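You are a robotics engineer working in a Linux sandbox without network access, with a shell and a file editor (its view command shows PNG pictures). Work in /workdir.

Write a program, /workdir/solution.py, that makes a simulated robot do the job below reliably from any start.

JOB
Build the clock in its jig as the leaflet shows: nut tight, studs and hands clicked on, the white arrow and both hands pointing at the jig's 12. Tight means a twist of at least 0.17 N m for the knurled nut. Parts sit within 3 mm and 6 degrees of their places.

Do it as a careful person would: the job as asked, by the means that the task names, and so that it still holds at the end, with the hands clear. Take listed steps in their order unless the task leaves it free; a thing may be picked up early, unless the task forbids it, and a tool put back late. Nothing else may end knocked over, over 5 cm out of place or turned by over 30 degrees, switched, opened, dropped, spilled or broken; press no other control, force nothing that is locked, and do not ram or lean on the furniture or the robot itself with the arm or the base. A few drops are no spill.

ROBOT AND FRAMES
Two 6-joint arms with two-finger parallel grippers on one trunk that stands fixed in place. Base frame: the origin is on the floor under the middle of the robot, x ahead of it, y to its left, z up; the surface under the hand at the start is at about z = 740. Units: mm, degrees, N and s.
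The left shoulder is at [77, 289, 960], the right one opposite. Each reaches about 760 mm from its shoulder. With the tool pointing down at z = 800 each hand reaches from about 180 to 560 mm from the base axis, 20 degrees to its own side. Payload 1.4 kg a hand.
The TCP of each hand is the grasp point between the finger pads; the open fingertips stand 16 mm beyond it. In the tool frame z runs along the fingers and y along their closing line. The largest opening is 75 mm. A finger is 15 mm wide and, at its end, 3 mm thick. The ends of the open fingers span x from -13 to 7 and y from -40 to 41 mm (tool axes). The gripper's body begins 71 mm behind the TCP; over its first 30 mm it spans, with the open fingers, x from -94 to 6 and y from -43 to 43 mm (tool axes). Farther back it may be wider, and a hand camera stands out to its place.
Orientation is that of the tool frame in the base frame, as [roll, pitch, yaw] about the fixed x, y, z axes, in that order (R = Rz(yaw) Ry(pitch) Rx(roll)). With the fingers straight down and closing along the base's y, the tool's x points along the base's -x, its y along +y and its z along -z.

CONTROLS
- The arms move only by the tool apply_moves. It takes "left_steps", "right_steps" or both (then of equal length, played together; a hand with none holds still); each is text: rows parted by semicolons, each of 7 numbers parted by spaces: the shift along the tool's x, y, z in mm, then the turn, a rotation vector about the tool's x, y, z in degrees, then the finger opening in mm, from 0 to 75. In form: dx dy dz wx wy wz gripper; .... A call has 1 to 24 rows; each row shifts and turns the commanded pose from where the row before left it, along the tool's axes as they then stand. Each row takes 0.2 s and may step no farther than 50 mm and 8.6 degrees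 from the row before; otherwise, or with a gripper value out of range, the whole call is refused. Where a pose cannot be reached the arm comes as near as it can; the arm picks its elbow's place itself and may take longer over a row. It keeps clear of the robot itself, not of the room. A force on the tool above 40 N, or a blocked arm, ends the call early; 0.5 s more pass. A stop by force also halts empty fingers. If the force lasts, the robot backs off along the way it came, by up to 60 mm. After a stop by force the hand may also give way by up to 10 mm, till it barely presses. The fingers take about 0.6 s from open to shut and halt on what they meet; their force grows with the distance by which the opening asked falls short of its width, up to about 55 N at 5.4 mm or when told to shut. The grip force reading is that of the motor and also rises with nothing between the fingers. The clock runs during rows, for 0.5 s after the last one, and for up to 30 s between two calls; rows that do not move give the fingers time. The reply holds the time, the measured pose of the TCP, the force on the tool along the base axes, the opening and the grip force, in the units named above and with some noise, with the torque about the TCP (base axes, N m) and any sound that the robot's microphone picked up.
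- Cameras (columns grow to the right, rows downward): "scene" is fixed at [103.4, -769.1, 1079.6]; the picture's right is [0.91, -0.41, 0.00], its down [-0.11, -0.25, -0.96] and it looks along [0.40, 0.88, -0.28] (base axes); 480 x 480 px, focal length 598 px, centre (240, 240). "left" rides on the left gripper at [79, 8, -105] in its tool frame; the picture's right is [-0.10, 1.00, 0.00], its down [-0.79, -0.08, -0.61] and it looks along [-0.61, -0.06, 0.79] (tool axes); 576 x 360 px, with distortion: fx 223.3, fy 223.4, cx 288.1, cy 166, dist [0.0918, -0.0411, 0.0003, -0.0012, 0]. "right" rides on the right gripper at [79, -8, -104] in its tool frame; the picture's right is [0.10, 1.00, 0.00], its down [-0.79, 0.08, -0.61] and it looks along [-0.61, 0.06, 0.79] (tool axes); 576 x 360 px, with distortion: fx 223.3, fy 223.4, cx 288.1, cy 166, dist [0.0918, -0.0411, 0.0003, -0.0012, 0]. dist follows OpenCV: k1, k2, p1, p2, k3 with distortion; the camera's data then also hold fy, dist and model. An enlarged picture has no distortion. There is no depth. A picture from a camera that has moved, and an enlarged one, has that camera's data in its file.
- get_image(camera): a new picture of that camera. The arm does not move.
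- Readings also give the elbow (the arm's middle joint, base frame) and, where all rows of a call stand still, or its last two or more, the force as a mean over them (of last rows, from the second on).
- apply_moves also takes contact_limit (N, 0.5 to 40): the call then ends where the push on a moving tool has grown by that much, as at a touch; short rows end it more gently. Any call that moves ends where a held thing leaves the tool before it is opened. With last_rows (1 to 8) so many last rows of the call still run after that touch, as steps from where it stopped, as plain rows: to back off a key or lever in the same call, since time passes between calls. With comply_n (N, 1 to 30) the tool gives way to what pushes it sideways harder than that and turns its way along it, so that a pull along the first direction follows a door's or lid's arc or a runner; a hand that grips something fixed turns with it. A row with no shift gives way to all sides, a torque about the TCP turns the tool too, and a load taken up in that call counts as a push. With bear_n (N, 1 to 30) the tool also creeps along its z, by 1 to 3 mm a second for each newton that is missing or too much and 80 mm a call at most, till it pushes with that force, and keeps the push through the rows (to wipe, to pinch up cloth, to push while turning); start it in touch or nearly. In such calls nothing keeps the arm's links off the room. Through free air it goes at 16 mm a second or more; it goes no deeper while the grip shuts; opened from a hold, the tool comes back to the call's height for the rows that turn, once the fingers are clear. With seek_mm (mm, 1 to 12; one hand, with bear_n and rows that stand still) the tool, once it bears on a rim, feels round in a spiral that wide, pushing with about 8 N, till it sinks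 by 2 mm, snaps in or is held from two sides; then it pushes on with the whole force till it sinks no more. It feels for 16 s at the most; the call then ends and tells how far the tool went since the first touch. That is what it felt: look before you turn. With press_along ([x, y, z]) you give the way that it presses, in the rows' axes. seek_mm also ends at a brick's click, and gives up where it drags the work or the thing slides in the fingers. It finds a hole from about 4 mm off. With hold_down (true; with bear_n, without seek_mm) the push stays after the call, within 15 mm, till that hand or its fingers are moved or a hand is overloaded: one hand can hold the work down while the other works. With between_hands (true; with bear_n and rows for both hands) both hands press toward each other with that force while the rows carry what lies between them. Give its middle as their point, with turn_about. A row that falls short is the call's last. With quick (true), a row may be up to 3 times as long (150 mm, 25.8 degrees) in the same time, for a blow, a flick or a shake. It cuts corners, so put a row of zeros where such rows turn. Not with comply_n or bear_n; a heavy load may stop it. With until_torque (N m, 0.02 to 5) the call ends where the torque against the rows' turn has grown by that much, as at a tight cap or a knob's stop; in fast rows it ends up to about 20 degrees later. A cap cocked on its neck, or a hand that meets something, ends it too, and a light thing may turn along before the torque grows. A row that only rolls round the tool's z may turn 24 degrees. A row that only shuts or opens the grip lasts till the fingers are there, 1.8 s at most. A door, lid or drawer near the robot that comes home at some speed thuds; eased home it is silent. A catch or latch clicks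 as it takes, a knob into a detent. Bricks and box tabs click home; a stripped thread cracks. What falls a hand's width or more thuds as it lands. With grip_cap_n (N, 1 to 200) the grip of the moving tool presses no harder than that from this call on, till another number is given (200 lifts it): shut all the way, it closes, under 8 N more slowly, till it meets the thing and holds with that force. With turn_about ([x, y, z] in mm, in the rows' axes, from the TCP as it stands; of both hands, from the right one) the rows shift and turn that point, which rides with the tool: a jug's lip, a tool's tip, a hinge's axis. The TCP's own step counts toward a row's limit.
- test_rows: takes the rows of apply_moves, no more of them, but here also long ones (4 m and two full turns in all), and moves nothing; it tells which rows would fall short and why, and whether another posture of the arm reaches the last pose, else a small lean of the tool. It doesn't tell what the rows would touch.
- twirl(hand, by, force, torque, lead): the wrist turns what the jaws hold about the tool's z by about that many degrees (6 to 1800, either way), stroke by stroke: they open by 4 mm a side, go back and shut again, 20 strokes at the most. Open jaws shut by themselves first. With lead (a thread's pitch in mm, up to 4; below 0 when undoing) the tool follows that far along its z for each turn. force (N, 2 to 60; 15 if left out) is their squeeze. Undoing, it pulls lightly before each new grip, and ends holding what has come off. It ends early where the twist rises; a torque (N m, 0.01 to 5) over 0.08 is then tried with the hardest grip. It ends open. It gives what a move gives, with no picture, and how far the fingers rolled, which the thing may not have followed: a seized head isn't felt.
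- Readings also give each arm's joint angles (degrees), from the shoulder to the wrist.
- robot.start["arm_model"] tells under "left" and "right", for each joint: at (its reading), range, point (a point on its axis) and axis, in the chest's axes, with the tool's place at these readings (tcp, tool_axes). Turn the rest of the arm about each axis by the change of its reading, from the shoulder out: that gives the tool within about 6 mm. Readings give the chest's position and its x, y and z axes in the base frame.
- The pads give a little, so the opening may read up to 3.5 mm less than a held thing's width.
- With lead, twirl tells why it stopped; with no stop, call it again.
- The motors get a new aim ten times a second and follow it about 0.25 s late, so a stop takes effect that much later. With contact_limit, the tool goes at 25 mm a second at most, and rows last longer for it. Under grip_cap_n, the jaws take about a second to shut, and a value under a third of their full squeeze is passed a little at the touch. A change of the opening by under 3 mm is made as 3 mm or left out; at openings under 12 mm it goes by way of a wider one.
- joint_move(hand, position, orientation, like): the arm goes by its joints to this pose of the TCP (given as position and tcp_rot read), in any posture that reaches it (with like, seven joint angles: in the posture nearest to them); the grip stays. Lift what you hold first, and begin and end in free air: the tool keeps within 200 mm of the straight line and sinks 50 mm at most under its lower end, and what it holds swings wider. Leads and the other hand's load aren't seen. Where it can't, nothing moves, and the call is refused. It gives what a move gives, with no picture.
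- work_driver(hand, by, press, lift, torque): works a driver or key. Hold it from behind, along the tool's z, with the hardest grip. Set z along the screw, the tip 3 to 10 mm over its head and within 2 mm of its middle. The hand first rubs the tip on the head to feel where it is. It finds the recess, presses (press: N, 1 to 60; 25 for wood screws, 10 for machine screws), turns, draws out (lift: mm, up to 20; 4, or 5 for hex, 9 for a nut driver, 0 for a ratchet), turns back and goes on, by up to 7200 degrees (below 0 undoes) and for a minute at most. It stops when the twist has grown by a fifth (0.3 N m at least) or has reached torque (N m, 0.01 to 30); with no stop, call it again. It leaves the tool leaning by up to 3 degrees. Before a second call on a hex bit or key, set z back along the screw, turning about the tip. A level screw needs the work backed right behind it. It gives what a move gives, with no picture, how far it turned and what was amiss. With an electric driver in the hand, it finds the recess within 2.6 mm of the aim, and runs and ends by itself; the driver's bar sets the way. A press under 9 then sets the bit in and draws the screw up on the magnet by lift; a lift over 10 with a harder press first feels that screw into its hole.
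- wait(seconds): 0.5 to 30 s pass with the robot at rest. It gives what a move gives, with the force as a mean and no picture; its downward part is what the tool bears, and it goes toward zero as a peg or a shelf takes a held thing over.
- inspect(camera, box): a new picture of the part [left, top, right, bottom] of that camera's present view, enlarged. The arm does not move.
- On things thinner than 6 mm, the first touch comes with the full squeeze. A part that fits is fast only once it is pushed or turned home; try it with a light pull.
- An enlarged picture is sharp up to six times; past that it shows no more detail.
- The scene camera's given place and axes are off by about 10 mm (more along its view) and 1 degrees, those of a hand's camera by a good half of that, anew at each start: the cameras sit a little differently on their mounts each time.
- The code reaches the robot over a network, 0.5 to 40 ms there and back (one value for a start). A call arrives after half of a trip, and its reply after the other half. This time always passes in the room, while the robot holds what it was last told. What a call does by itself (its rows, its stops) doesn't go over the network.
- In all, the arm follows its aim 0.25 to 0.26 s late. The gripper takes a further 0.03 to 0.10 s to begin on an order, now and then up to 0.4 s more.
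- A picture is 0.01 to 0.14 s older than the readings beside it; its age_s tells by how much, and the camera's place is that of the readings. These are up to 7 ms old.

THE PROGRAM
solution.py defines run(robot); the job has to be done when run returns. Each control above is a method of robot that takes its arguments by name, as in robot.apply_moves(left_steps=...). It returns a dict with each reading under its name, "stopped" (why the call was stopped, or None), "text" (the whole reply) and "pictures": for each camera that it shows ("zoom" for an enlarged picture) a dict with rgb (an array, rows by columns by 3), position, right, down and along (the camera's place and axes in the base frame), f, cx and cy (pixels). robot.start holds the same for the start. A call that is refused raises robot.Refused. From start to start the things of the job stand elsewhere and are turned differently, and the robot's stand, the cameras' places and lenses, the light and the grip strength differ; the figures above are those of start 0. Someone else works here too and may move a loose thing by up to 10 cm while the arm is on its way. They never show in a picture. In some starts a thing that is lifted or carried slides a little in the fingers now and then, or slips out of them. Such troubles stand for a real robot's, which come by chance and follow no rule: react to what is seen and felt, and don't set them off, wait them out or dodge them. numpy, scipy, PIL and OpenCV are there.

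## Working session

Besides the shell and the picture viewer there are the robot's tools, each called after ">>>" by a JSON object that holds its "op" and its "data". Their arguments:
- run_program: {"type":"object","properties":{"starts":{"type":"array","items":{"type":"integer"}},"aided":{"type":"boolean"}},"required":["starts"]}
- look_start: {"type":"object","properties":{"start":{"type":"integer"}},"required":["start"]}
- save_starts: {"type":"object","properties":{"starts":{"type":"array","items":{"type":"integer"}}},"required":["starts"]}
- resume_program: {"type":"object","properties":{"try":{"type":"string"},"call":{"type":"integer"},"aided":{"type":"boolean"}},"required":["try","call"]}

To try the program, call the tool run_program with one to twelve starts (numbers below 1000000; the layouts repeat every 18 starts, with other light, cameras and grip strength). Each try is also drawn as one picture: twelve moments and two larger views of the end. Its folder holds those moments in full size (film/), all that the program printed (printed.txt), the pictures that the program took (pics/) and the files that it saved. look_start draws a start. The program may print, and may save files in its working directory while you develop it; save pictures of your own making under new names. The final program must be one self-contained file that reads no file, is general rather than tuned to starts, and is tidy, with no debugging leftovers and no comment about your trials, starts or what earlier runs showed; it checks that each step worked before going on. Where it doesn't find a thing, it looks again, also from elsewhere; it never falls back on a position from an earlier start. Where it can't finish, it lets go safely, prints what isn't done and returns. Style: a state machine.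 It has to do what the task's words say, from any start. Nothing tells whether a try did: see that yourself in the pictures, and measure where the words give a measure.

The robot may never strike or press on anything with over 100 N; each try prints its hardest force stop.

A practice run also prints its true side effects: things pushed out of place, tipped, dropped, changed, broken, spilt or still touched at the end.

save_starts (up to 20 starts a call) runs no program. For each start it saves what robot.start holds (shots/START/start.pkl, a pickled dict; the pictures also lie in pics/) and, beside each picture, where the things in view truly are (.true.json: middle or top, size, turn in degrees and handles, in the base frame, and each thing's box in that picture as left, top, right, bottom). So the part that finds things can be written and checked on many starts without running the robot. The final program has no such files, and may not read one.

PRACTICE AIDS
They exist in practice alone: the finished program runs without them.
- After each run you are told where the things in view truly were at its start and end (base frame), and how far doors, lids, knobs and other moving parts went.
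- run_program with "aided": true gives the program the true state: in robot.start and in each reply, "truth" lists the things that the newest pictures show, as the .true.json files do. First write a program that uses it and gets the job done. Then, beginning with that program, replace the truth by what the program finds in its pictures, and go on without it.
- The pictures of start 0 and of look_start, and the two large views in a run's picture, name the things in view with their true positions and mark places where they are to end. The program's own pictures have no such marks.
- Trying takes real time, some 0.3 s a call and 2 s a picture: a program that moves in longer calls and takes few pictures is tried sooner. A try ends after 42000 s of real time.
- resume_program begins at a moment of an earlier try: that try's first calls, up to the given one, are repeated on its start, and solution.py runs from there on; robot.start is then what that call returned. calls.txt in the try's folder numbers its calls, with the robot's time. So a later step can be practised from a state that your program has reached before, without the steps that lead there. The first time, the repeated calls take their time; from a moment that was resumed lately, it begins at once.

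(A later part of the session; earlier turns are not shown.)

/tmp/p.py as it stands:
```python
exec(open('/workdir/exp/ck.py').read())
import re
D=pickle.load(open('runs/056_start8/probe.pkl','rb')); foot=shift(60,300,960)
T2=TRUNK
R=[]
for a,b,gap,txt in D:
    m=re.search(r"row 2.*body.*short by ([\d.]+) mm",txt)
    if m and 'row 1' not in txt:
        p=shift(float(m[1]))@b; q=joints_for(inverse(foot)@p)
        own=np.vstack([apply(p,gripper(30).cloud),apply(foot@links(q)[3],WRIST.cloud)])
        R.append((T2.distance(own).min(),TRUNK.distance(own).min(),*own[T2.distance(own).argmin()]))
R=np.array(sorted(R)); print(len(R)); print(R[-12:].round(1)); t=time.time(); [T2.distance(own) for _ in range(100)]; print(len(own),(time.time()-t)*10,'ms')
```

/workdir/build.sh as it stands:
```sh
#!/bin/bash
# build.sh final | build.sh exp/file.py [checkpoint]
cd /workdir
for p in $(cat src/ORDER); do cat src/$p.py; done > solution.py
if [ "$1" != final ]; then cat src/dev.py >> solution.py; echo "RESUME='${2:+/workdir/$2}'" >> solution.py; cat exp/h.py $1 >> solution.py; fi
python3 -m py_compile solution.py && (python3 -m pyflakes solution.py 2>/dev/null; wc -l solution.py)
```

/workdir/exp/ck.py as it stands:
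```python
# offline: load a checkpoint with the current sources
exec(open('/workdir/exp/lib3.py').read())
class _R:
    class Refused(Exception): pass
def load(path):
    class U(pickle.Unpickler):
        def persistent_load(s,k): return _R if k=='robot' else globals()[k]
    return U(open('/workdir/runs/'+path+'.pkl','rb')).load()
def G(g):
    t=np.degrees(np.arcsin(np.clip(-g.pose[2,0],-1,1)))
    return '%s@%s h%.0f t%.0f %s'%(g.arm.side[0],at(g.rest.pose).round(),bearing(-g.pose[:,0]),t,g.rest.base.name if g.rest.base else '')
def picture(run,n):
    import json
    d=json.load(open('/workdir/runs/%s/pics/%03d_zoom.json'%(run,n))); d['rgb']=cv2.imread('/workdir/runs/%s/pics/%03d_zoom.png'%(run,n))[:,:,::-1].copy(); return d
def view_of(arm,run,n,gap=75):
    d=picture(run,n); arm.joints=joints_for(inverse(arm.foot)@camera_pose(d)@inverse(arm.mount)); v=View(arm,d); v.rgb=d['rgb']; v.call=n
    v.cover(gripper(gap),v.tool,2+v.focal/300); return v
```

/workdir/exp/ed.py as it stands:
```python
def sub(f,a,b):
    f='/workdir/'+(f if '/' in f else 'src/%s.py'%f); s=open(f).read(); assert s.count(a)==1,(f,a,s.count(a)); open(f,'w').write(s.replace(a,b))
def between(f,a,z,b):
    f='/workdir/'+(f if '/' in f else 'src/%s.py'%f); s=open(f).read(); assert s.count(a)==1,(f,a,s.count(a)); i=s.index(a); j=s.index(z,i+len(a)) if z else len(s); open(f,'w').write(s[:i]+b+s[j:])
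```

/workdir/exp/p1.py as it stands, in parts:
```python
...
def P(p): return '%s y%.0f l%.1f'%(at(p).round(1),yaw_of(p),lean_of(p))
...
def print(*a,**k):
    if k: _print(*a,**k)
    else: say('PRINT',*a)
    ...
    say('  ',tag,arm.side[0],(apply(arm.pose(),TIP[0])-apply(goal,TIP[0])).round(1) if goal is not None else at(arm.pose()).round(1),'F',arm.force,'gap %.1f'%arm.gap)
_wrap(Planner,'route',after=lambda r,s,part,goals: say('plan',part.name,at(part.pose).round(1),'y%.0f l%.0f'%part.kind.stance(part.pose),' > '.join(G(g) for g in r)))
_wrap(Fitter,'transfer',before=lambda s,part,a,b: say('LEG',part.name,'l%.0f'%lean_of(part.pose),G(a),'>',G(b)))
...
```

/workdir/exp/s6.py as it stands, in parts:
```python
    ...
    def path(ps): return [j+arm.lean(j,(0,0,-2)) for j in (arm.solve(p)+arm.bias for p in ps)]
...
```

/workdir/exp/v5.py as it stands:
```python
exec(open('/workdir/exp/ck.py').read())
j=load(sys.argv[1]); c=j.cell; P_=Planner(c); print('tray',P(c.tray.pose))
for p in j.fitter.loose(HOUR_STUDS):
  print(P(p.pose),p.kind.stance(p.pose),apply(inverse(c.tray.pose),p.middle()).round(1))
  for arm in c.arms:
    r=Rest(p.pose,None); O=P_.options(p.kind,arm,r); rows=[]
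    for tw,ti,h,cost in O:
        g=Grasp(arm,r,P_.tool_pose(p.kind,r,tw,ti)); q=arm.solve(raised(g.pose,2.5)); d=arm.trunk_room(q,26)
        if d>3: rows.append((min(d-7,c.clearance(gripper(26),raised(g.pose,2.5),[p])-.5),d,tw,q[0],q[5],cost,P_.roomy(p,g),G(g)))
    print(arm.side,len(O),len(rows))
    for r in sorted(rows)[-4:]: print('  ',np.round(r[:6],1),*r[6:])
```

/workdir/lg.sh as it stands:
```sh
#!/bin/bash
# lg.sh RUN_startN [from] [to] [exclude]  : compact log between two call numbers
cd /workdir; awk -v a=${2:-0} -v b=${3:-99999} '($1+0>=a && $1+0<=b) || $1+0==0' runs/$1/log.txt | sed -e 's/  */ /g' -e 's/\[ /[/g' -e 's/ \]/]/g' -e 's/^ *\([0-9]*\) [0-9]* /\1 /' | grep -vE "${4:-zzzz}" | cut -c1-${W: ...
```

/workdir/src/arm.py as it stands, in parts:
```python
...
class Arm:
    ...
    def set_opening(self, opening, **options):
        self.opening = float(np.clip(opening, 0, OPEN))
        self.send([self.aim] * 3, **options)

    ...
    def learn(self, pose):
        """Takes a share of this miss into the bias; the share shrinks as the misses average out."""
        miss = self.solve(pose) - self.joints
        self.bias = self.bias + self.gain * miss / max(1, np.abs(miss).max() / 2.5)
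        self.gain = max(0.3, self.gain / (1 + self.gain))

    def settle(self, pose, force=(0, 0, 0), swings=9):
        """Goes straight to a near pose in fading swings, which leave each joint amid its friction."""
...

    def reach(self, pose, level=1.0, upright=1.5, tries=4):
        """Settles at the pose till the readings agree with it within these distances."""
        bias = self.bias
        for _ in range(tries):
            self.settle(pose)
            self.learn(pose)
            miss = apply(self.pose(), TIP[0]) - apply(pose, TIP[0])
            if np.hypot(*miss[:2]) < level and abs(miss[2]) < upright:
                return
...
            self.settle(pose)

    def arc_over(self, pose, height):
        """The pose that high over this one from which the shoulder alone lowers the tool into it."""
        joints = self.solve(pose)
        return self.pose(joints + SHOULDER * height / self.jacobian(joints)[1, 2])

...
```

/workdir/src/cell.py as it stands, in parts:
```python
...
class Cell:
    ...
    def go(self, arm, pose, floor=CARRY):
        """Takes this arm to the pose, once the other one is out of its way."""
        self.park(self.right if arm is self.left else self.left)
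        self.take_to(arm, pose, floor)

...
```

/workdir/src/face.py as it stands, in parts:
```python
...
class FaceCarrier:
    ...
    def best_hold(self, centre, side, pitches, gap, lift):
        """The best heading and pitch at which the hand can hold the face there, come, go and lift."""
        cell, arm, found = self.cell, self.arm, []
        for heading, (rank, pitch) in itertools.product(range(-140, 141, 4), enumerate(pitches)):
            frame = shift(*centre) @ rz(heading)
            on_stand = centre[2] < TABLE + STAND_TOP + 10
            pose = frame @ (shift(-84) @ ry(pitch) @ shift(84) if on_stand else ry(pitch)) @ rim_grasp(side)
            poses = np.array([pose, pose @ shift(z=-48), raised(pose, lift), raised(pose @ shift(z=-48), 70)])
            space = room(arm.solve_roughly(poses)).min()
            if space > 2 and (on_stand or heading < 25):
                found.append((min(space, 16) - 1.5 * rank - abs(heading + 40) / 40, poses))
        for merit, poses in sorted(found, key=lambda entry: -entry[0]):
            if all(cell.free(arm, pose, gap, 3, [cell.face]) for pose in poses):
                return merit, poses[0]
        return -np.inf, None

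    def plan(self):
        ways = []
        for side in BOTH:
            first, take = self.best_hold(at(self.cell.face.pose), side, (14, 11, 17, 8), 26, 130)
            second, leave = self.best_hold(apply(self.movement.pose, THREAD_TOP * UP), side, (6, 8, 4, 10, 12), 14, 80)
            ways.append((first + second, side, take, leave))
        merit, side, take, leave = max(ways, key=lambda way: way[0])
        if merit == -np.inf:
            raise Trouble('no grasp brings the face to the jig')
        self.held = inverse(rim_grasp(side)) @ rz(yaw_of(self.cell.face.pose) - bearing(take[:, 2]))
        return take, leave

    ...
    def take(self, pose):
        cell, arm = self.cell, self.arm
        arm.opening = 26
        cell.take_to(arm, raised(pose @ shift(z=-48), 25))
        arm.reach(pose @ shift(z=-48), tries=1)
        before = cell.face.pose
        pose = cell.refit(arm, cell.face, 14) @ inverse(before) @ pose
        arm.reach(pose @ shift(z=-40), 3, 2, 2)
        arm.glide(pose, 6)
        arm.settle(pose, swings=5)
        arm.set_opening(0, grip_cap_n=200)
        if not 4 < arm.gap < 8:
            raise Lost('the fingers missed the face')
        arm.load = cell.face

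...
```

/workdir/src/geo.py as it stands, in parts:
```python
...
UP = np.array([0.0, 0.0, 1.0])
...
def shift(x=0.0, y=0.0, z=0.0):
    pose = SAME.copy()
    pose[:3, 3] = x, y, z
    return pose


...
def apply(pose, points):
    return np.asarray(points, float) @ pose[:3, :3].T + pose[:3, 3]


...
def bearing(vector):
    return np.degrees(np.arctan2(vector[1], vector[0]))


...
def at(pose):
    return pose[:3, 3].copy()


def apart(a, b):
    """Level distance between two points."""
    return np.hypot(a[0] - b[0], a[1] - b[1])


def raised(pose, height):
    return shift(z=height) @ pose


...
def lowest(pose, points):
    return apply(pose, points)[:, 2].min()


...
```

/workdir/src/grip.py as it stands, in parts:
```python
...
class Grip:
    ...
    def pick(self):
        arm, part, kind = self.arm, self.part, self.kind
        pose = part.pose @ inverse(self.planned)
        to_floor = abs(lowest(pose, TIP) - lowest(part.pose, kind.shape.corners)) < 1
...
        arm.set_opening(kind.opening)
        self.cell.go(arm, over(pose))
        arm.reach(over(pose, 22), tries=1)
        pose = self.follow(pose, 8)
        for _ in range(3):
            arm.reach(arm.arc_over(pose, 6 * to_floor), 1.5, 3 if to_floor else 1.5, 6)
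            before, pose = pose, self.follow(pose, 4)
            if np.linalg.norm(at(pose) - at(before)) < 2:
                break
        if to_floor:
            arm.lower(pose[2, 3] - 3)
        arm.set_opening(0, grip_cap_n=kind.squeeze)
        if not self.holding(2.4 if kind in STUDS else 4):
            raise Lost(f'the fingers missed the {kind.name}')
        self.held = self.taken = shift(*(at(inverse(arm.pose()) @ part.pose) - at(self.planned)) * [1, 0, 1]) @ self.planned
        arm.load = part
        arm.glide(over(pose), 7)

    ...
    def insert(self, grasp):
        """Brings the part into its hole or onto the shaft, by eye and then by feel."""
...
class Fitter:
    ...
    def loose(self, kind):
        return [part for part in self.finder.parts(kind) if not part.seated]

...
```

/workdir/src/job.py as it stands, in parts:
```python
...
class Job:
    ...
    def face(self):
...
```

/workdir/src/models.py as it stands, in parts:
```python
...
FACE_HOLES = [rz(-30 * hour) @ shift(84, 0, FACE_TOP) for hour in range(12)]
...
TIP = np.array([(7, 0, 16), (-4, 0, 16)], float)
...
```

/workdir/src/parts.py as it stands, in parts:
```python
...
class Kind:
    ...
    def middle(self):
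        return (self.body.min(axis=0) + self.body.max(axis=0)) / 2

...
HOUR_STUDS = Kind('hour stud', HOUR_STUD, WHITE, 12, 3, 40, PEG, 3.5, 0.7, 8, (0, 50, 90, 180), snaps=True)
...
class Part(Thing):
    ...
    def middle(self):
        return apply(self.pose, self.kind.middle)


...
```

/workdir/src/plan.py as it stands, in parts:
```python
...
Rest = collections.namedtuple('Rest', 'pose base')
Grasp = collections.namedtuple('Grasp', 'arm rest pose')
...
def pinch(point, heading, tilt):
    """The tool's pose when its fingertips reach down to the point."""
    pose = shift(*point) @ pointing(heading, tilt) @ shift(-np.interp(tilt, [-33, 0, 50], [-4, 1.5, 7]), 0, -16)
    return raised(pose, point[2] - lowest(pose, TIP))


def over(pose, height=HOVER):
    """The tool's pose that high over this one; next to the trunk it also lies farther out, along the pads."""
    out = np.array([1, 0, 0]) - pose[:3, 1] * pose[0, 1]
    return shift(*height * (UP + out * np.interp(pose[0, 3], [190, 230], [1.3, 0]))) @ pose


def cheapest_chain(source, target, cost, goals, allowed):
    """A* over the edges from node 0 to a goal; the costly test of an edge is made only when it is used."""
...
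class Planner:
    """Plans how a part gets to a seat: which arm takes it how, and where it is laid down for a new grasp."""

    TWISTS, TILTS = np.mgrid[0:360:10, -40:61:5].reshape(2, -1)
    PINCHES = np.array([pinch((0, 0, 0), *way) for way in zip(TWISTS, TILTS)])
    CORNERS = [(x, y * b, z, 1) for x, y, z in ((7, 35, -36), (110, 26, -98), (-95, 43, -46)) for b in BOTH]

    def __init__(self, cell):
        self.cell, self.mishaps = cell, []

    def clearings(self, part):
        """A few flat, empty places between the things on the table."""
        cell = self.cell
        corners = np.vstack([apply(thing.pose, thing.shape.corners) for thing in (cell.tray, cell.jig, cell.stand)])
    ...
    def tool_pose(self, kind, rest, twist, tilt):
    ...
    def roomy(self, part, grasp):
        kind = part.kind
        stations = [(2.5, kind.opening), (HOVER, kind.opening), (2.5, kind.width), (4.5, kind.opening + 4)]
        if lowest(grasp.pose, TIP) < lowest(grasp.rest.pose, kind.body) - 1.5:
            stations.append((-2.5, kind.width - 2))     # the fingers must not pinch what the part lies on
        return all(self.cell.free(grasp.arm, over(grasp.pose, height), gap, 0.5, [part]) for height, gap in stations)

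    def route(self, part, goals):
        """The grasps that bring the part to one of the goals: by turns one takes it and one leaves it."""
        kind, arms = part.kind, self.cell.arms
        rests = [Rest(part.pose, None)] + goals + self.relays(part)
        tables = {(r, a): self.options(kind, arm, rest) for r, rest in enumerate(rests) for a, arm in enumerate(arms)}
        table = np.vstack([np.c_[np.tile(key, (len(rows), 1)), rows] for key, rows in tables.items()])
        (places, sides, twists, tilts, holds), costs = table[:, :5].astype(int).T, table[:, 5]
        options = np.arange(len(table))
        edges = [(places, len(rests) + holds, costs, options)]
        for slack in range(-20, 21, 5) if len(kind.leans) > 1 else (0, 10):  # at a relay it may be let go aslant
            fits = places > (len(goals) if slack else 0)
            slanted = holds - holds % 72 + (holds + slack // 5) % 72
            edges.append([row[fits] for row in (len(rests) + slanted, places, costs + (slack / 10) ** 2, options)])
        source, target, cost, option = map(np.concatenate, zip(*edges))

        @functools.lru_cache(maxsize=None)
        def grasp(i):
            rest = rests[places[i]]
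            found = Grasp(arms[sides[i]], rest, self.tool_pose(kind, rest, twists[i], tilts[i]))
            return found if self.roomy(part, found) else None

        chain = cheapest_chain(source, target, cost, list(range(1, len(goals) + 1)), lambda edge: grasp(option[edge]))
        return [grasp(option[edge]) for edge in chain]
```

```bash
cd /workdir && cat > /tmp/e1.py <<'EOF'
import sys; sys.path.insert(0,'/workdir/exp')
from ed import *
between('arm','    def reach(','    def arc_over','''    def reach(self, pose, level=1.0, upright=1.5, tries=4):
        """Settles at the pose till the readings agree with it within these distances."""
        bias = self.bias
        for _ in range(tries):
            self.settle(pose)
            self.learn(pose)
            miss = apply(self.pose(), TIP[0]) - apply(pose, TIP[0])
            if np.hypot(*miss[:2]) < level and abs(miss[2]) < upright:
                return
        if tries > 2 and np.linalg.norm(miss) > 4.5:    # not friction, but something in the way
            self.bias = bias
            self.settle(pose)

''')
sub('grip','''        arm.set_opening(kind.opening)
        self.cell.go(arm, over(pose))
''','''        if to_floor and kind.low > 0 and apart(at(arm.arc_over(pose, 6)), at(pose)) > 4.5:
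            pose, to_floor = raised(pose, 1), False
        arm.set_opening(kind.opening)
        self.cell.go(arm, over(pose))
''')
EOF
python3 /tmp/e1.py; cat exp/lib3.py; cat > exp/w2.py <<'EOF'
exec(open('/workdir/exp/ck.py').read())
j=load('062_start15/ck_1226'); c=j.cell
for arm in c.arms:
  for p in ((181,-146),(213,41),(250,-250),(300,-200),(300,0),(400,0),(500,-200),(223,200)):
    pose=pinch((*p,740),bearing(np.array([*p,0])-at(arm.foot)),0); print(arm.side,p,apart(at(arm.arc_over(pose, 6)), at(pose)).round(1))
EOF
python3 exp/w2.py; python3 exp/v5.py 062_start15/ck_1226
```

```text
import os,sys,pickle,glob,time
os.environ['OPENBLAS_NUM_THREADS']='1'
exec(''.join(open('/workdir/src/%s.py'%p).read() for p in open('/workdir/src/ORDER').read().split()))
np.set_printoptions(precision=2,suppress=True,linewidth=200)
class FakeArm:
    def __init__(s,d): s.d=d; s.joints=d['joints']; s.side=d['side']; s.gap=d['gap']
    def camera(s): return s.d['eye']
    def pose(s): return s.d['tool']
def unpack(d):
    rgb=cv2.imdecode(d['rgb'],1); v=View(FakeArm(d),dict(rgb=rgb,f=d['focal'],cx=d['centre'][0]+.5,cy=d['centre'][1]+.5)); v.clear=cv2.imdecode(d['clear'],0); v.rgb=rgb; v.call=d['call']; return v
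def seen(run):
    out={}
    with open('/workdir/runs/%s/views.pkl'%run,'rb') as f:
        while True:
            try: who,n,pose,score,vs=pickle.load(f)
            except EOFError: return out
            out[vs[0]['call']]=(who,n,pose,score,vs[0])
def draw(v,items,text=''):
    im=v.rgb[:,:,::-1].copy()
    for (sh,T),col in zip(items,itertools.cycle([(255,0,255),(0,0,255),(0,255,0)])):
        im[v.index(v.project(v.outline(sh,T)[0]))]=col
    cv2.putText(im,'%d %s'%(v.call,text),(4,350),0,.55,(0,0,255),1); return im
def crop(v,sh,T,text='',half=70,k=3):
    c=v.project(apply(T,sh.middle)); half=int(sh.radius*1.3*v.scale(at(T))); k=150/half
    M=np.array([[k,0,150-k*c[0]],[0,k,150-k*c[1]]]); im=cv2.warpAffine(v.rgb[:,:,::-1].copy(),M,(300,300),flags=cv2.INTER_CUBIC)
    for p in v.project(v.outline(sh,T)[0])@M[:,:2].T+M[:,2]: cv2.circle(im,tuple(int(x) for x in p.round()),1,(255,0,255),-1)
    cv2.putText(im,'%d %s'%(v.call,text),(4,292),0,.45,(0,0,255),1); return im
def sheet(ims,cols=5):
    ims=ims+[ims[0]*0]*(-len(ims)%cols); cv2.imwrite('/workdir/view/a.png',np.vstack([np.hstack(ims[i:i+cols]) for i in range(0,len(ims),cols)]))
def P(p): return '%s y%.0f l%.1f'%(at(p).round(1),yaw_of(p),lean_of(p))
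left (181, -146) 2.4
left (213, 41) 3.9
left (250, -250) 90.7
left (300, -200) 63.8
left (300, 0) 2.9
left (400, 0) 2.4
left (500, -200) 175.5
left (223, 200) 6.5
right (181, -146) 6.5
right (213, 41) 3.1
right (250, -250) 6.5
right (300, -200) 4.6
right (300, 0) 3.0
right (400, 0) 2.5
right (500, -200) 2.4
right (223, 200) 34.2
tray [318.5  19.5 740. ] y-2 l0.0
[237.6  31.6 746. ] y101 l90.0 (np.float64(-81.12638592887085), 90) [-80.3   4.7   6. ]
left 451 216
   [ -2.1  13.4 290.  -47.5 106.2   6.3] False l@[238.  32. 746.] h-151 t30 
   [ -1.9  10.8  90.  -45.1 -52.9   2.5] False l@[238.  32. 746.] h9 t-10 
   [ -1.9  18.8  90.  -43.4 -50.6   2.1] False l@[238.  32. 746.] h9 t-15 
   [ -1.8  11.   80.  -46.4 -44.2   3.5] False l@[238.  32. 746.] h-1 t-10 
right 436 200
   [-1.9 10.4 90.  52.9 41.8  2.5] False r@[238.  32. 746.] h9 t-10 
   [-1.9 18.2 90.  51.6 39.8  2.1] False r@[238.  32. 746.] h9 t-15 
   [-1.8 11.1 80.  51.7 50.6  3.5] False r@[238.  32. 746.] h-1 t-10 
   [  -1.8    6.3  240.    55.9 -106.     7.8] False r@[238.  32. 746.] h159 t25 
```

```bash
cd /workdir && cat > /tmp/e1.py <<'EOF'
import sys; sys.path.insert(0,'/workdir/exp')
from ed import *
sub('plan','''    def route(self, part, goals):
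''','''    def route(self, part, goals, cramped=False):
''')
between('plan','            found = Grasp(arms[sides[i]]',None,'''            pose = self.tool_pose(kind, rest, twists[i], tilts[i])
            for along, up in self.DODGES if cramped and not places[i] else [(0, 0)]:
                found = Grasp(arms[sides[i]], rest, shift(*along * np.cross(pose[:3, 1], UP) + up * UP) @ pose)
                if self.roomy(part, found):
                    return found
            return None

        chain = cheapest_chain(source, target, cost, list(range(1, len(goals) + 1)), lambda edge: grasp(option[edge]))
        return [grasp(option[edge]) for edge in chain] if chain or cramped else self.route(part, goals, True)
''')
sub('plan','''    CORNERS = [''','''    DODGES = [(0, 2), (2.5, 0), (-2.5, 0), (2.5, 2), (-2.5, 2)]     # along the pads and up, where room is short
    CORNERS = [''')
EOF
python3 /tmp/e1.py; cat > exp/w2.py <<'EOF'
exec(open('/workdir/exp/ck.py').read())
for ck in sys.argv[1:]:
  j=load(ck); c=j.cell; Pl=Planner(c)
  for p in j.fitter.loose(HOUR_STUDS):
    t=time.time(); r=Pl.route(p,[Rest(c.face.pose@FACE_HOLES[h],c.face) for h in range(12) if h%3 and h not in j.seated]); print(P(p.pose),'%.1fs'%(time.time()-t),' > '.join(map(G,r)))
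    if r: print('    ',(at(r[0].pose)-p.middle()).round(1), lowest(r[0].pose,TIP))
EOF
python3 exp/w2.py 062_start15/ck_1226; ls runs/062_start13 | head -50
```

```text
[237.6  31.6 746. ] y101 l90.0 4.4s l@[238.  32. 746.] h-1 t-10  > l@[470.  75. 755.] h-130 t-10  > l@[470.  75. 755.] h-30 t50  > l@[277.  87. 757.] h-82 t-30 tray > l@[277.  87. 757.] h-52 t10 tray > l@[523. 251. 788.] h2 t10 face
     [ 0.3 -1.  12.5] 742.0286977834893
calls.txt
ck_0.pkl
ck_1037.pkl
ck_1108.pkl
ck_1173.pkl
ck_1428.pkl
ck_1604.pkl
ck_267.pkl
ck_292.pkl
ck_347.pkl
ck_391.pkl
ck_424.pkl
ck_476.pkl
ck_506.pkl
ck_614.pkl
ck_647.pkl
ck_721.pkl
ck_762.pkl
ck_819.pkl
ck_850.pkl
ck_881.pkl
ck_91.pkl
ck_916.pkl
ck_950.pkl
film
film.png
log.txt
o
pics
printed.txt
solution.py
views.pkl
```

```bash
cd /workdir && cat > /tmp/e1.py <<'EOF'
import sys; sys.path.insert(0,'/workdir/exp')
from ed import *
sub('face','''            poses = np.array([pose, pose @ shift(z=-48), raised(pose, lift), raised(pose @ shift(z=-48), 70)])
''','''            back = pose @ shift(z=-42 if on_stand else -48)
            poses = np.array([pose, back, raised(pose, lift), raised(back, 70)])
''')
sub('face','(14, 11, 17, 8), 26','(14, 11, 17, 8, 20, 23, 26, 30), 26')
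sub('face','''raised(pose @ shift(z=-48), 25))
        arm.reach(pose @ shift(z=-48), tries=1)''','''raised(pose @ shift(z=-42), 25))
        arm.reach(pose @ shift(z=-42), tries=1)''')
EOF
python3 /tmp/e1.py; ./build.sh exp/p1.py
```

```text
2399 solution.py
```

>>> {"op": "run_program", "data": {"starts": [16,0,1,2]}}

```text
start 16: the program ran to its end; ended at 591 s after 484 calls; force stops 0; side effects: none; picture: runs/063_start16/film.png
truly, at the start (base frame, mm): clock jig middle [471.0, 57.0, 764.0], turned 180.0 degrees; clock movement middle [358.0, -423.0, 768.0], turned -74.0 degrees; rubber gasket middle [403.0, -310.0, 759.0], turned -90.0 degrees; poured clock face middle [456.0, 415.0, 782.0], turned -55.0 degrees; brass washer middle [338.0, -310.0, 758.0], turned -90.0 degrees; knurled nut middle [573.0, -209.0, 754.0], turned 103.0 degrees; quarter stud middle [306.0, -41.0, 748.0], turned -27.0 degrees; hour stud middle [365.0, -166.0, 759.0], turned -90.0 degrees; hour stud middle [409.0, -210.0, 759.0], turned -90.0 degrees; quarter stud middle [264.0, -233.0, 748.0], turned -67.0 degrees; hour stud middle [434.0, -91.0, 755.0], turned 141.0 degrees; hour stud middle [278.0, -122.0, 746.0], turned 166.0 degrees; quarter stud middle [365.0, -210.0, 759.0], turned -90.0 degrees; hour stud middle [409.0, -254.0, 759.0], turned -90.0 degrees; hour stud middle [316.0, 116.0, 746.0], turned -145.0 degrees; quarter stud middle [409.0, -166.0, 759.0], turned -90.0 degrees
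truly, at the end (base frame, mm): clock jig middle [471.0, 57.0, 764.0], turned -180.0 degrees; clock movement middle [472.0, 59.0, 790.0], turned -180.0 degrees; rubber gasket middle [472.0, 67.0, 780.0], turned -48.0 degrees; poured clock face middle [472.0, 67.0, 785.0], turned -179.0 degrees; brass washer middle [343.0, 11.0, 741.0], turned -60.0 degrees; knurled nut middle [573.0, -209.0, 754.0], turned 103.0 degrees; quarter stud middle [306.0, -41.0, 748.0], turned -27.0 degrees; hour stud middle [365.0, -166.0, 759.0], turned -90.0 degrees; hour stud middle [409.0, -210.0, 759.0], turned -90.0 degrees; quarter stud middle [264.0, -233.0, 748.0], turned -67.0 degrees; hour stud middle [434.0, -91.0, 755.0], turned 141.0 degrees; hour stud middle [278.0, -122.0, 746.0], turned 166.0 degrees; quarter stud middle [365.0, -210.0, 759.0], turned -90.0 degrees; hour stud middle [409.0, -254.0, 759.0], turned -90.0 degrees; hour stud middle [316.0, 116.0, 746.0], turned -145.0 degrees; quarter stud middle [409.0, -166.0, 759.0], turned -90.0 degrees
    ~~~~~~~~~~^^^^^^^^^^^^^^^^^^^
  File "solution.py", line 2339, in g
    if after: after(r,*a,**k)
              ~~~~~^^^^^^^^^^
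TypeError: <lambda>() takes 4 positional arguments but 5 were given

start 0: the program ran to its end; ended at 646 s after 512 calls; force stops 0; side effects: none; picture: runs/063_start0/film.png
truly, at the start (base frame, mm): clock jig middle [518.0, 140.0, 764.0], turned -90.0 degrees; clock movement middle [444.0, -337.0, 772.0], turned 74.0 degrees; rubber gasket middle [413.0, -263.0, 759.0], turned -90.0 degrees; poured clock face middle [497.0, 480.0, 782.0], turned -72.0 degrees; brass washer middle [348.0, -262.0, 758.0], turned -90.0 degrees; knurled nut middle [593.0, -168.0, 754.0], turned 44.0 degrees; quarter stud middle [289.0, -68.0, 748.0], turned 93.0 degrees; hour stud middle [377.0, -119.0, 759.0], turned -90.0 degrees; hour stud middle [420.0, -163.0, 759.0], turned -90.0 degrees; quarter stud middle [273.0, -215.0, 748.0], turned -90.0 degrees; hour stud middle [405.0, 12.0, 746.0], turned -23.0 degrees; hour stud middle [281.0, -110.0, 746.0], turned -115.0 degrees; quarter stud middle [376.0, -163.0, 759.0], turned -90.0 degrees; hour stud middle [457.0, -185.0, 755.0], turned -107.0 degrees; hour stud middle [398.0, -35.0, 748.0], turned 133.0 degrees; quarter stud middle [453.0, -126.0, 757.0], turned -123.0 degrees
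truly, at the end (base frame, mm): clock jig middle [518.0, 140.0, 764.0], turned -90.0 degrees; clock movement middle [516.0, 139.0, 790.0], turned -90.0 degrees; rubber gasket middle [508.0, 139.0, 780.0], turned -27.0 degrees; poured clock face middle [509.0, 139.0, 785.0], turned -88.0 degrees; brass washer middle [450.0, -14.0, 741.0], turned -60.0 degrees; knurled nut middle [593.0, -168.0, 754.0], turned 44.0 degrees; quarter stud middle [289.0, -68.0, 748.0], turned 93.0 degrees; hour stud middle [377.0, -119.0, 759.0], turned -90.0 degrees; hour stud middle [420.0, -163.0, 759.0], turned -90.0 degrees; quarter stud middle [273.0, -215.0, 748.0], turned -90.0 degrees; hour stud middle [405.0, 12.0, 746.0], turned -23.0 degrees; hour stud middle [281.0, -110.0, 746.0], turned -115.0 degrees; quarter stud middle [376.0, -163.0, 759.0], turned -90.0 degrees; hour stud middle [457.0, -185.0, 755.0], turned -107.0 degrees; hour stud middle [398.0, -35.0, 748.0], turned 133.0 degrees; quarter stud middle [453.0, -126.0, 757.0], turned -123.0 degrees
    ~~~~~~~~~~^^^^^^^^^^^^^^^^^^^
  File "solution.py", line 2339, in g
    if after: after(r,*a,**k)
              ~~~~~^^^^^^^^^^
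TypeError: <lambda>() takes 4 positional arguments but 5 were given

start 1: the program ran to its end; ended at 2671 s after 1668 calls; force stops 0; side effects: none; picture: runs/063_start1/film.png
truly, at the start (base frame, mm): clock jig middle [468.0, 240.0, 764.0], turned -90.0 degrees; clock movement middle [483.0, -4.0, 777.0], turned 82.0 degrees; rubber gasket middle [339.0, -152.0, 759.0], turned -93.0 degrees; poured clock face middle [382.0, 568.0, 782.0], turned -63.0 degrees; brass washer middle [274.0, -149.0, 758.0], turned -93.0 degrees; knurled nut middle [494.0, -60.0, 754.0], turned -93.0 degrees; quarter stud middle [225.0, 30.0, 748.0], turned -152.0 degrees; hour stud middle [308.0, -7.0, 759.0], turned -93.0 degrees; hour stud middle [377.0, -73.0, 755.0], turned -114.0 degrees; quarter stud middle [260.0, -92.0, 759.0], turned -93.0 degrees; hour stud middle [406.0, 101.0, 746.0], turned 48.0 degrees; hour stud middle [264.0, -5.0, 759.0], turned -93.0 degrees; quarter stud middle [306.0, -51.0, 759.0], turned -93.0 degrees; hour stud middle [348.0, -97.0, 759.0], turned -93.0 degrees; hour stud middle [265.0, 215.0, 746.0], turned -177.0 degrees; quarter stud middle [386.0, -25.0, 757.0], turned -42.0 degrees
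truly, at the end (base frame, mm): clock jig middle [468.0, 240.0, 764.0], turned -90.0 degrees; clock movement middle [465.0, 241.0, 790.0], turned -90.0 degrees; rubber gasket middle [458.0, 241.0, 780.0], turned -72.0 degrees; poured clock face middle [458.0, 241.0, 785.0], turned -91.0 degrees; brass washer middle [457.0, 241.0, 789.0], turned 36.0 degrees; knurled nut middle [457.0, 241.0, 795.0], turned -70.0 degrees; quarter stud middle [542.0, 240.0, 790.0], turned -64.0 degrees; hour stud middle [417.0, 314.0, 790.0], turned -48.0 degrees; hour stud middle [531.0, 282.0, 790.0], turned -70.0 degrees; quarter stud middle [459.0, 325.0, 790.0], turned -173.0 degrees; hour stud middle [530.0, 198.0, 790.0], turned -54.0 degrees; hour stud middle [499.0, 168.0, 790.0], turned -38.0 degrees; quarter stud middle [457.0, 157.0, 790.0], turned -54.0 degrees; hour stud middle [415.0, 169.0, 790.0], turned -59.0 degrees; hour stud middle [386.0, 284.0, 790.0], turned 91.0 degrees; quarter stud middle [374.0, 242.0, 790.0], turned -6.0 degrees

start 2: the program ran to its end; ended at 2884 s after 1676 calls; force stops 0; side effects: none; picture: runs/063_start2/film.png
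truly, at the start (base frame, mm): clock jig middle [618.0, 190.0, 764.0], turned -90.0 degrees; clock movement middle [643.0, -68.0, 777.0], turned 95.0 degrees; rubber gasket middle [501.0, -222.0, 759.0], turned -89.0 degrees; poured clock face middle [565.0, 448.0, 782.0], turned -63.0 degrees; brass washer middle [436.0, -224.0, 758.0], turned -89.0 degrees; knurled nut middle [618.0, -127.0, 754.0], turned -92.0 degrees; quarter stud middle [384.0, 54.0, 748.0], turned 173.0 degrees; hour stud middle [460.0, -79.0, 759.0], turned -89.0 degrees; hour stud middle [541.0, -120.0, 755.0], turned -26.0 degrees; quarter stud middle [376.0, -180.0, 748.0], turned 94.0 degrees; hour stud middle [577.0, 53.0, 746.0], turned 90.0 degrees; hour stud middle [378.0, -85.0, 746.0], turned 168.0 degrees; quarter stud middle [461.0, -123.0, 759.0], turned -89.0 degrees; hour stud middle [506.0, -166.0, 759.0], turned -89.0 degrees; hour stud middle [532.0, 40.0, 746.0], turned 98.0 degrees; quarter stud middle [504.0, -78.0, 759.0], turned -89.0 degrees
truly, at the end (base frame, mm): clock jig middle [618.0, 190.0, 764.0], turned -90.0 degrees; clock movement middle [615.0, 190.0, 790.0], turned -90.0 degrees; rubber gasket middle [608.0, 190.0, 780.0], turned -42.0 degrees; poured clock face middle [607.0, 190.0, 785.0], turned -89.0 degrees; brass washer middle [607.0, 190.0, 789.0], turned -179.0 degrees; knurled nut middle [607.0, 190.0, 795.0], turned -31.0 degrees; quarter stud middle [523.0, 188.0, 790.0], turned -160.0 degrees; hour stud middle [651.0, 118.0, 790.0], turned 155.0 degrees; quarter stud middle [691.0, 192.0, 790.0], turned -142.0 degrees; hour stud middle [679.0, 234.0, 790.0], turned 143.0 degrees; hour stud middle [564.0, 262.0, 790.0], turned 89.0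 degrees; quarter stud middle [609.0, 106.0, 790.0], turned -59.0 degrees; hour stud middle [567.0, 116.0, 790.0], turned -65.0 degrees; hour stud middle [681.0, 150.0, 790.0], turned -140.0 degrees; quarter stud middle [605.0, 274.0, 790.0], turned -48.0 degrees; hour stud middle [648.0, 264.0, 790.0], turned 170.0 degrees
```

```bash
cd /workdir && sed -i "s/after=lambda r,s,part,goals: say('plan',/after=lambda r,s,part,goals,*c: say('plan',*c,/" exp/p1.py && grep -E "PRINT|END" runs/063_start*/log.txt | cut -c1-170; ./lg.sh 063_start16 340 484 "see |reach" | cut -c1-200 | tail -42;  ./lg.sh 063_start0 470 512 "see |reach" | cut -c1-200 | head -20
```

```text
runs/063_start0/log.txt: 512   646 END real 577 cpu 64
runs/063_start1/log.txt: 718  1186 PRINT Trying again: the left arm was stopped: stopped in row 10 (left hand): the held thing left the tool; the commanded pose is now th
runs/063_start1/log.txt:1054  1662 PRINT Trying again: the quarter stud does not find its place on the face.
runs/063_start1/log.txt:1668  2671 PRINT The clock is built.
runs/063_start1/log.txt:1668  2671 END real 3752 cpu 125
runs/063_start16/log.txt: 484   591 END real 557 cpu 63
runs/063_start2/log.txt: 527   752 PRINT Trying again: the nut has moved.
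runs/063_start2/log.txt: 908  1510 PRINT Trying again: the right arm was stopped: stopped in row 13 (right hand): the held thing left the tool; the commanded pose is now 
runs/063_start2/log.txt:1126  1913 PRINT Trying again: the fingers missed the hour stud.
runs/063_start2/log.txt:1676  2884 PRINT The clock is built.
runs/063_start2/log.txt:1676  2884 END real 3587 cpu 127
461 plan washer [345.4 -305.9 756.7] y-0 l0 r@[345. -306. 757.] h-0 t10 > r@[350. 15. 740.] h30 t10 > l@[350. 15. 740.] h-90 t10 > l@[478. 73. 788.] h-29 t10 face
466 recognise washer True 0.77/0.70/1.00 [346.4 -304.8 756.4] y-0 l0.1
466 plan washer [346.4 -304.8 756.4] y-0 l0 r@[346. -305. 756.] h-0 t10 > r@[350. 15. 740.] h30 t10 > l@[350. 15. 740.] h-90 t10 > l@[478. 73. 788.] h-29 t10 face
466 LEG washer l0 r@[346. -305. 756.] h-0 t10 > r@[350. 15. 740.] h30 t10 
467 opening 38 r [337.6 -292.2 849.5] F [-0.17 0.1 -0.07] gap 39.0
474 opening 0 r [345.8 -305.7 768.8] F [-0.48 0.04 -0.14] gap 23.2
478 held vs plan [-1.7 0.1 0.4] [0. 1. -0.1]
481 LOWER 3.7 r [0.8 0.1 1.7] F [-0.6 -0.6 5.8] gap 23.2
483 opening 38 r [348.8 14.7 759.3] F [-0.96 -0.31 -0.07] gap 38.0
484 Traceback (most recent call last):
 File "solution.py", line 2396, in run
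 try: Dev.job.run()
 ~~~~~~~~~~~^^
 File "solution.py", line 2104, in run
 getattr(self, self.state.name.lower())()
 ~~~~~~~~~~~~~~~~~~~~~~~~~~~~~~~~~~~~~~^^
 File "solution.py", line 2338, in g
 r=f(*a,**k)
 File "solution.py", line 2215, in washer
 self.mount(WASHERS, self.cell.face, FACE_TOP)
 ~~~~~~~~~~^^^^^^^^^^^^^^^^^^^^^^^^^^^^^^^^^^^
 File "solution.py", line 2139, in mount
 self.seated[kind] = self.fitter.install(kind, base, [place])
 ~~~~~~~~~~~~~~~~~~~^^^^^^^^^^^^^^^^^^^^^
 File "solution.py", line 2338, in g
 r=f(*a,**k)
 File "solution.py", line 1795, in install
 grasps = self.next_grasp(part, [Rest(base.pose @ place, base) for place in places])
 File "solution.py", line 1784, in next_grasp
 route, expected = self.planner.route(part, goals), part.pose
 ~~~~~~~~~~~~~~~~~~^^^^^^^^^^^^^
 File "solution.py", line 2338, in g
 r=f(*a,**k)
 File "solution.py", line 1452, in route
 return [grasp(option[edge]) for edge in chain] if chain or cramped else self.route(part, goals, True)
 ~~~~~~~~~~^^^^^^^^^^^^^^^^^^^
 File "solution.py", line 2339, in g
 if after: after(r,*a,**k)
 ~~~~~^^^^^^^^^^
TypeError: <lambda>() takes 4 positional arguments but 5 were given

484 END real 557 cpu 63
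0 == checkpoint STATE SURVEY real 0 cpu 1
473 INJIG [0.1 -0.5 2.9 0.1 -0.1 -2.8]
474 opening 0 l [424.1 156.6 987.] F [-0.14 -0.04 -0.19] gap 0.1
478 settle nudge_face [2.4 -1. -0.] l [2.1 -1.4 2.4] F [-1.3 0.4 0.2] gap 0.0
480 settle nudge_face [2.5 -0.8 -0.] l [2.5 1.3 2.6] F [-1.5 1.3 1.] gap 0.0
481 settle nudge_face [0 0 0] l [0.5 0.5 1.7] F [-0.7 0.6 0.3] gap 0.1
487 INJIG [0.1 -0.7 2.9 0. -0.2 1.7]
487 == checkpoint STATE WASHER real 534 cpu 51
487 == checkpoint install washer real 534 cpu 51
487 plan washer [338.4 -263.3 756.9] y-0 l0 r@[338. -263. 757.] h10 t10 > r@[440. -15. 740.] h40 t10 > l@[440. -15. 740.] h-40 t10 > l@[499. 141. 788.] h-20 t10 face
492 recognise washer False 0.78/0.71/1.00 [338.7 -262.4 756.8] y-0 l0.0
495 recognise washer True 0.76/0.70/1.00 [339. -261.6 756.8] y-1 l0.0
495 plan washer [339. -261.6 756.8] y-1 l0 r@[339. -262. 757.] h9 t10 > r@[440. -15. 740.] h40 t10 > l@[440. -15. 740.] h-40 t10 > l@[499. 141. 788.] h-20 t10 face
495 LEG washer l0 r@[339. -262. 757.] h9 t10 > r@[440. -15. 740.] h40 t10 
496 opening 38 r [341.7 -244.9 851.1] F [-0.01 -0.04 -0.01] gap 37.6
503 opening 0 r [338.2 -262. 768.8] F [-0.76 -0.2 -0.07] gap 22.8
507 held vs plan [-1.9 0.1 -0.] [0.1 1.4 0.]
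509 LOWER 3.8 r [1.3 1. 1.8] F [-0.8 -0.7 5.1] gap 22.8
511 opening 38 r [439.8 -15.6 759.5] F [1.48 0.82 0.07] gap 37.8
512 Traceback (most recent call last):
```

View /workdir/runs/063_start1/film.png

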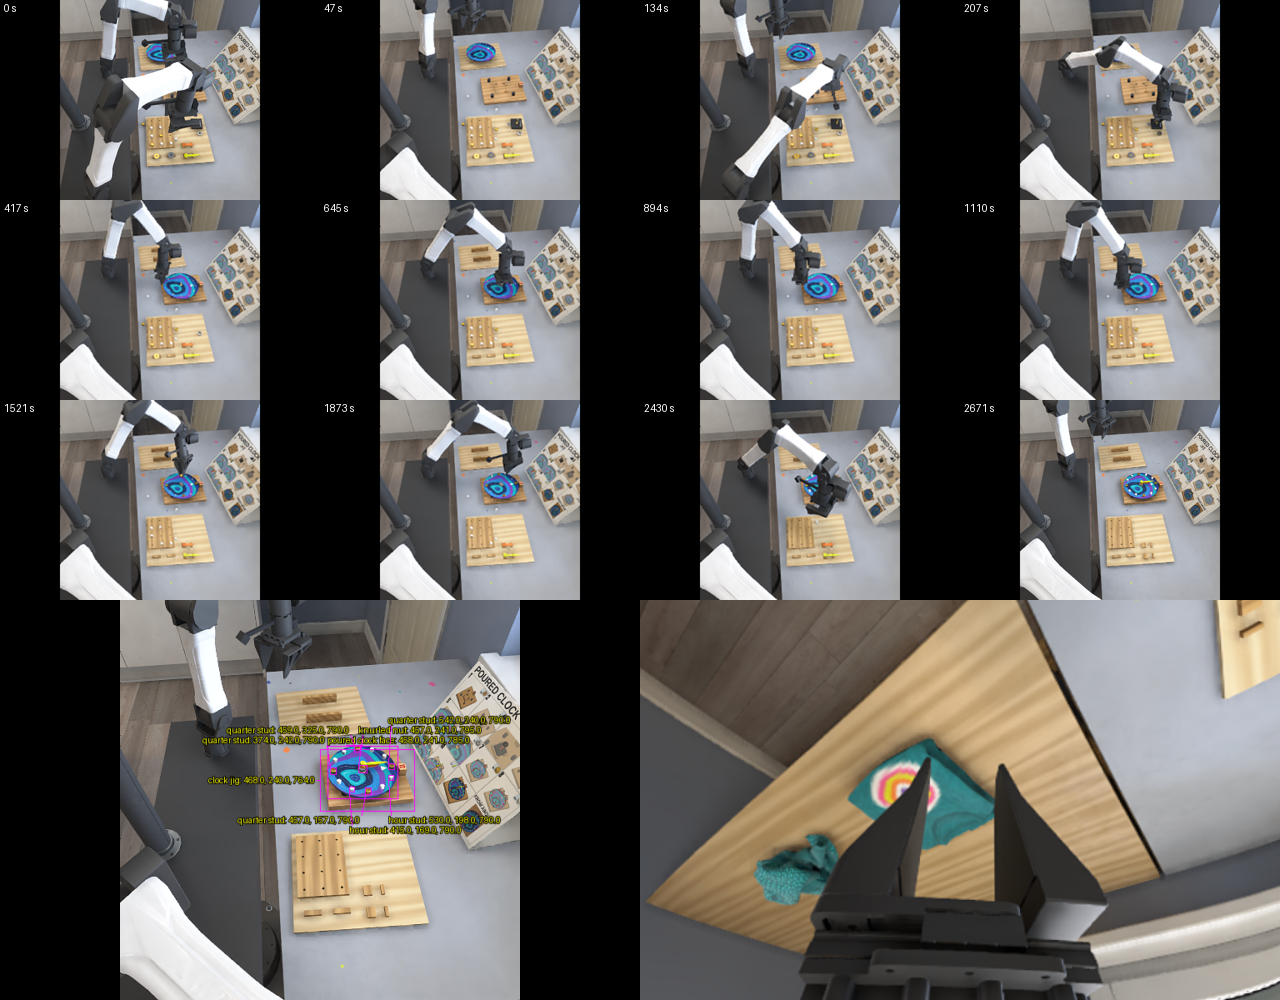

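```bash
cd /workdir && ./build.sh exp/p1.py; python3 exp/t1.py 063 | tail -12; ./lg.sh 063_start1 925 1075 "see |reach|stir" | cut -c1-150 | head -70
```

```text
2399 solution.py
('hand', 'face', 2) 1 1
('hand', 'face', 3) 1 1
('stud', 'face', 0) 9x 1 1 1
('stud', 'face', 2) 1 2 1 1 1 1 1 1 1 1 1 1
('stud', 'face', 3) 1 2 1 1 1 2 2 1 1
('stud', 'tray', 0) 1 1 1
0 == checkpoint STATE SURVEY real 0 cpu 1
925 opening 30 r [397.4 10.5 766.4] F [0.6 0.28 -0.08] gap 30.4
926 plan quarter stud [394. 15.2 758.7] y120 l90 l@[394. 15. 759.] h-60 t5 > l@[395. 15. 757.] h-60 t5 > l@[395. 15. 757.] h-60 t50 > l@[460. 323. 788
933 recognise quarter stud True 0.71/0.59/1.00 [395.2 12.8 755.6] y-62 l90.1
933 plan quarter stud [395.2 12.8 755.6] y120 l90 l@[395. 13. 756.] h-60 t50 > l@[460. 323. 788.] h98 t-40 face
933 LEG quarter stud l90 l@[395. 13. 756.] h-60 t50 > l@[460. 323. 788.] h98 t-40 face
934 opening 30 l [391. 12.2 851.6] F [0.18 -0.1 -0.05] gap 29.7
941 LOWER 3.9 l [388.9 23.6 766.1] F [-1.2 0.6 1.7] gap 29.7
942 opening 0 l [389.2 23.2 766.] F [-1.44 1.07 3.44] gap 14.5
948 held vs plan [4.1 0.2 -2.8] [0. 0.1 -0.]
951 LOWER 6.0 l [-1.3 -2.1 4.6] F [-1.5 0.1 4.1] gap 14.5
952 held vs plan [3.8 0.2 -2.8] [0.1 -1.8 -0.]
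953 SEEN [-0.8 0.6 4.8] 
954 TOUCH [0. -0. -0.3]
956 held vs plan [4.1 0.2 -2.7] [-0.1 0.1 0.]
959 LOWER 6.3 l [-1. -2.5 5.] F [-2.4 0.8 2.8] gap 14.5
960 held vs plan [4.2 0. -2.8] [-0.1 0.5 0.1]
961 SEEN [-1.5 0.4 5.3] 
963 held vs plan [4. -0.1 -2.5] [0. 0.6 0.2]
964 SEEN [0.2 -0.3 5.1] 
964 FELT quarter stud False
967 held vs plan [4.1 -0. -2.7] [0.1 -0.2 0.]
970 LOWER 6.1 l [-0.5 -1.8 4.7] F [-0.2 -0.8 3.5] gap 14.5
971 held vs plan [4. -0.1 -2.5] [0.1 0.5 0.1]
972 SEEN [-1.3 0.1 5.] 
974 held vs plan [4.1 -0.3 -1.1] [0.1 4.7 0.]
975 SEEN [-3.3 1.5 4.1] 
975 FELT quarter stud False
978 held vs plan [4.2 0. -2.7] [-0. 0.7 0.1]
981 LOWER 6.2 l [-0.8 -2.1 4.9] F [-2.3 -0.5 2.2] gap 14.5
982 held vs plan [4.2 0.3 -2.7] [-0.1 1. -0.]
983 SEEN [-1.5 0.6 5.3] 
985 held vs plan [4.3 0. -2.7] [0. 1.4 0.]
986 SEEN [-0.7 0.6 5.2] 
986 FELT quarter stud False
989 held vs plan [4.2 0.2 -2.9] [-0. 0.1 -0.]
992 LOWER 6.7 l [-0.5 -1.2 5.2] F [-0.1 0.7 1.8] gap 14.5
993 held vs plan [4.2 0.3 -3.] [-0.1 -0.3 -0.1]
994 SEEN [-0.7 0.1 5.5] 
996 held vs plan [4.3 0.3 -3.2] [-0.1 -0.2 -0.1]
997 SEEN [-0.5 0.9 5.7] 
997 FELT quarter stud False
1000 held vs plan [4.2 0.1 -2.8] [-0. 0.5 0.1]
1003 LOWER 6.4 l [-1. -1.2 4.9] F [-1.4 -1. 3.4] gap 14.5
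1004 held vs plan [4.1 0.3 -2.7] [-0.1 0.1 -0.]
1005 SEEN [-0.9 0.9 5.2] 
1007 held vs plan [3.9 0.1 -2.4] [0. -0. 0.]
1008 SEEN [-1.2 0.1 4.9] 
1008 FELT quarter stud False
1011 held vs plan [4. -0. -2.6] [0.1 -0.1 0.]
1014 LOWER 6.3 l [-1.1 -1.2 4.8] F [1.5 0.4 1.5] gap 14.5
1015 held vs plan [4. 0.2 -2.7] [-0. -0.1 0.]
1016 SEEN [-0.2 1.1 5.1] 
1018 held vs plan [4.1 -0. -2.6] [-0. -0. 0.1]
1019 SEEN [-0.9 1.6 5.1] 
1019 FELT quarter stud False
1022 held vs plan [4.1 -0.1 -2.6] [-0. 0.7 0.]
1026 LOWER 6.0 l [-0.3 -0.8 4.6] F [-2.7 -0.8 3.2] gap 14.5
1027 held vs plan [4. -0.1 -2.4] [-0. 0.8 0.]
1028 SEEN [-1.2 0. 4.7] 
1030 held vs plan [3.7 0.3 -2.2] [-0.1 -0.2 -0.]
1031 SEEN [-0.7 1. 4.6] 
1031 FELT quarter stud False
1034 held vs plan [3.8 0.1 -2.2] [0.1 -0.3 0.1]
1037 LOWER 5.8 l [0.2 -2.1 4.5] F [-2.2 -0.1 3.5] gap 14.5
1038 held vs plan [3.8 -0.3 -2.2] [0. 0.1 0.1]
1039 SEEN [-2.1 -0.6 4.7] 
1041 held vs plan [3.7 -0.4 -2.1] [-0. -0.1 0.1]
1042 SEEN [-2. 1. 4.5] 
1042 FELT quarter stud False
```

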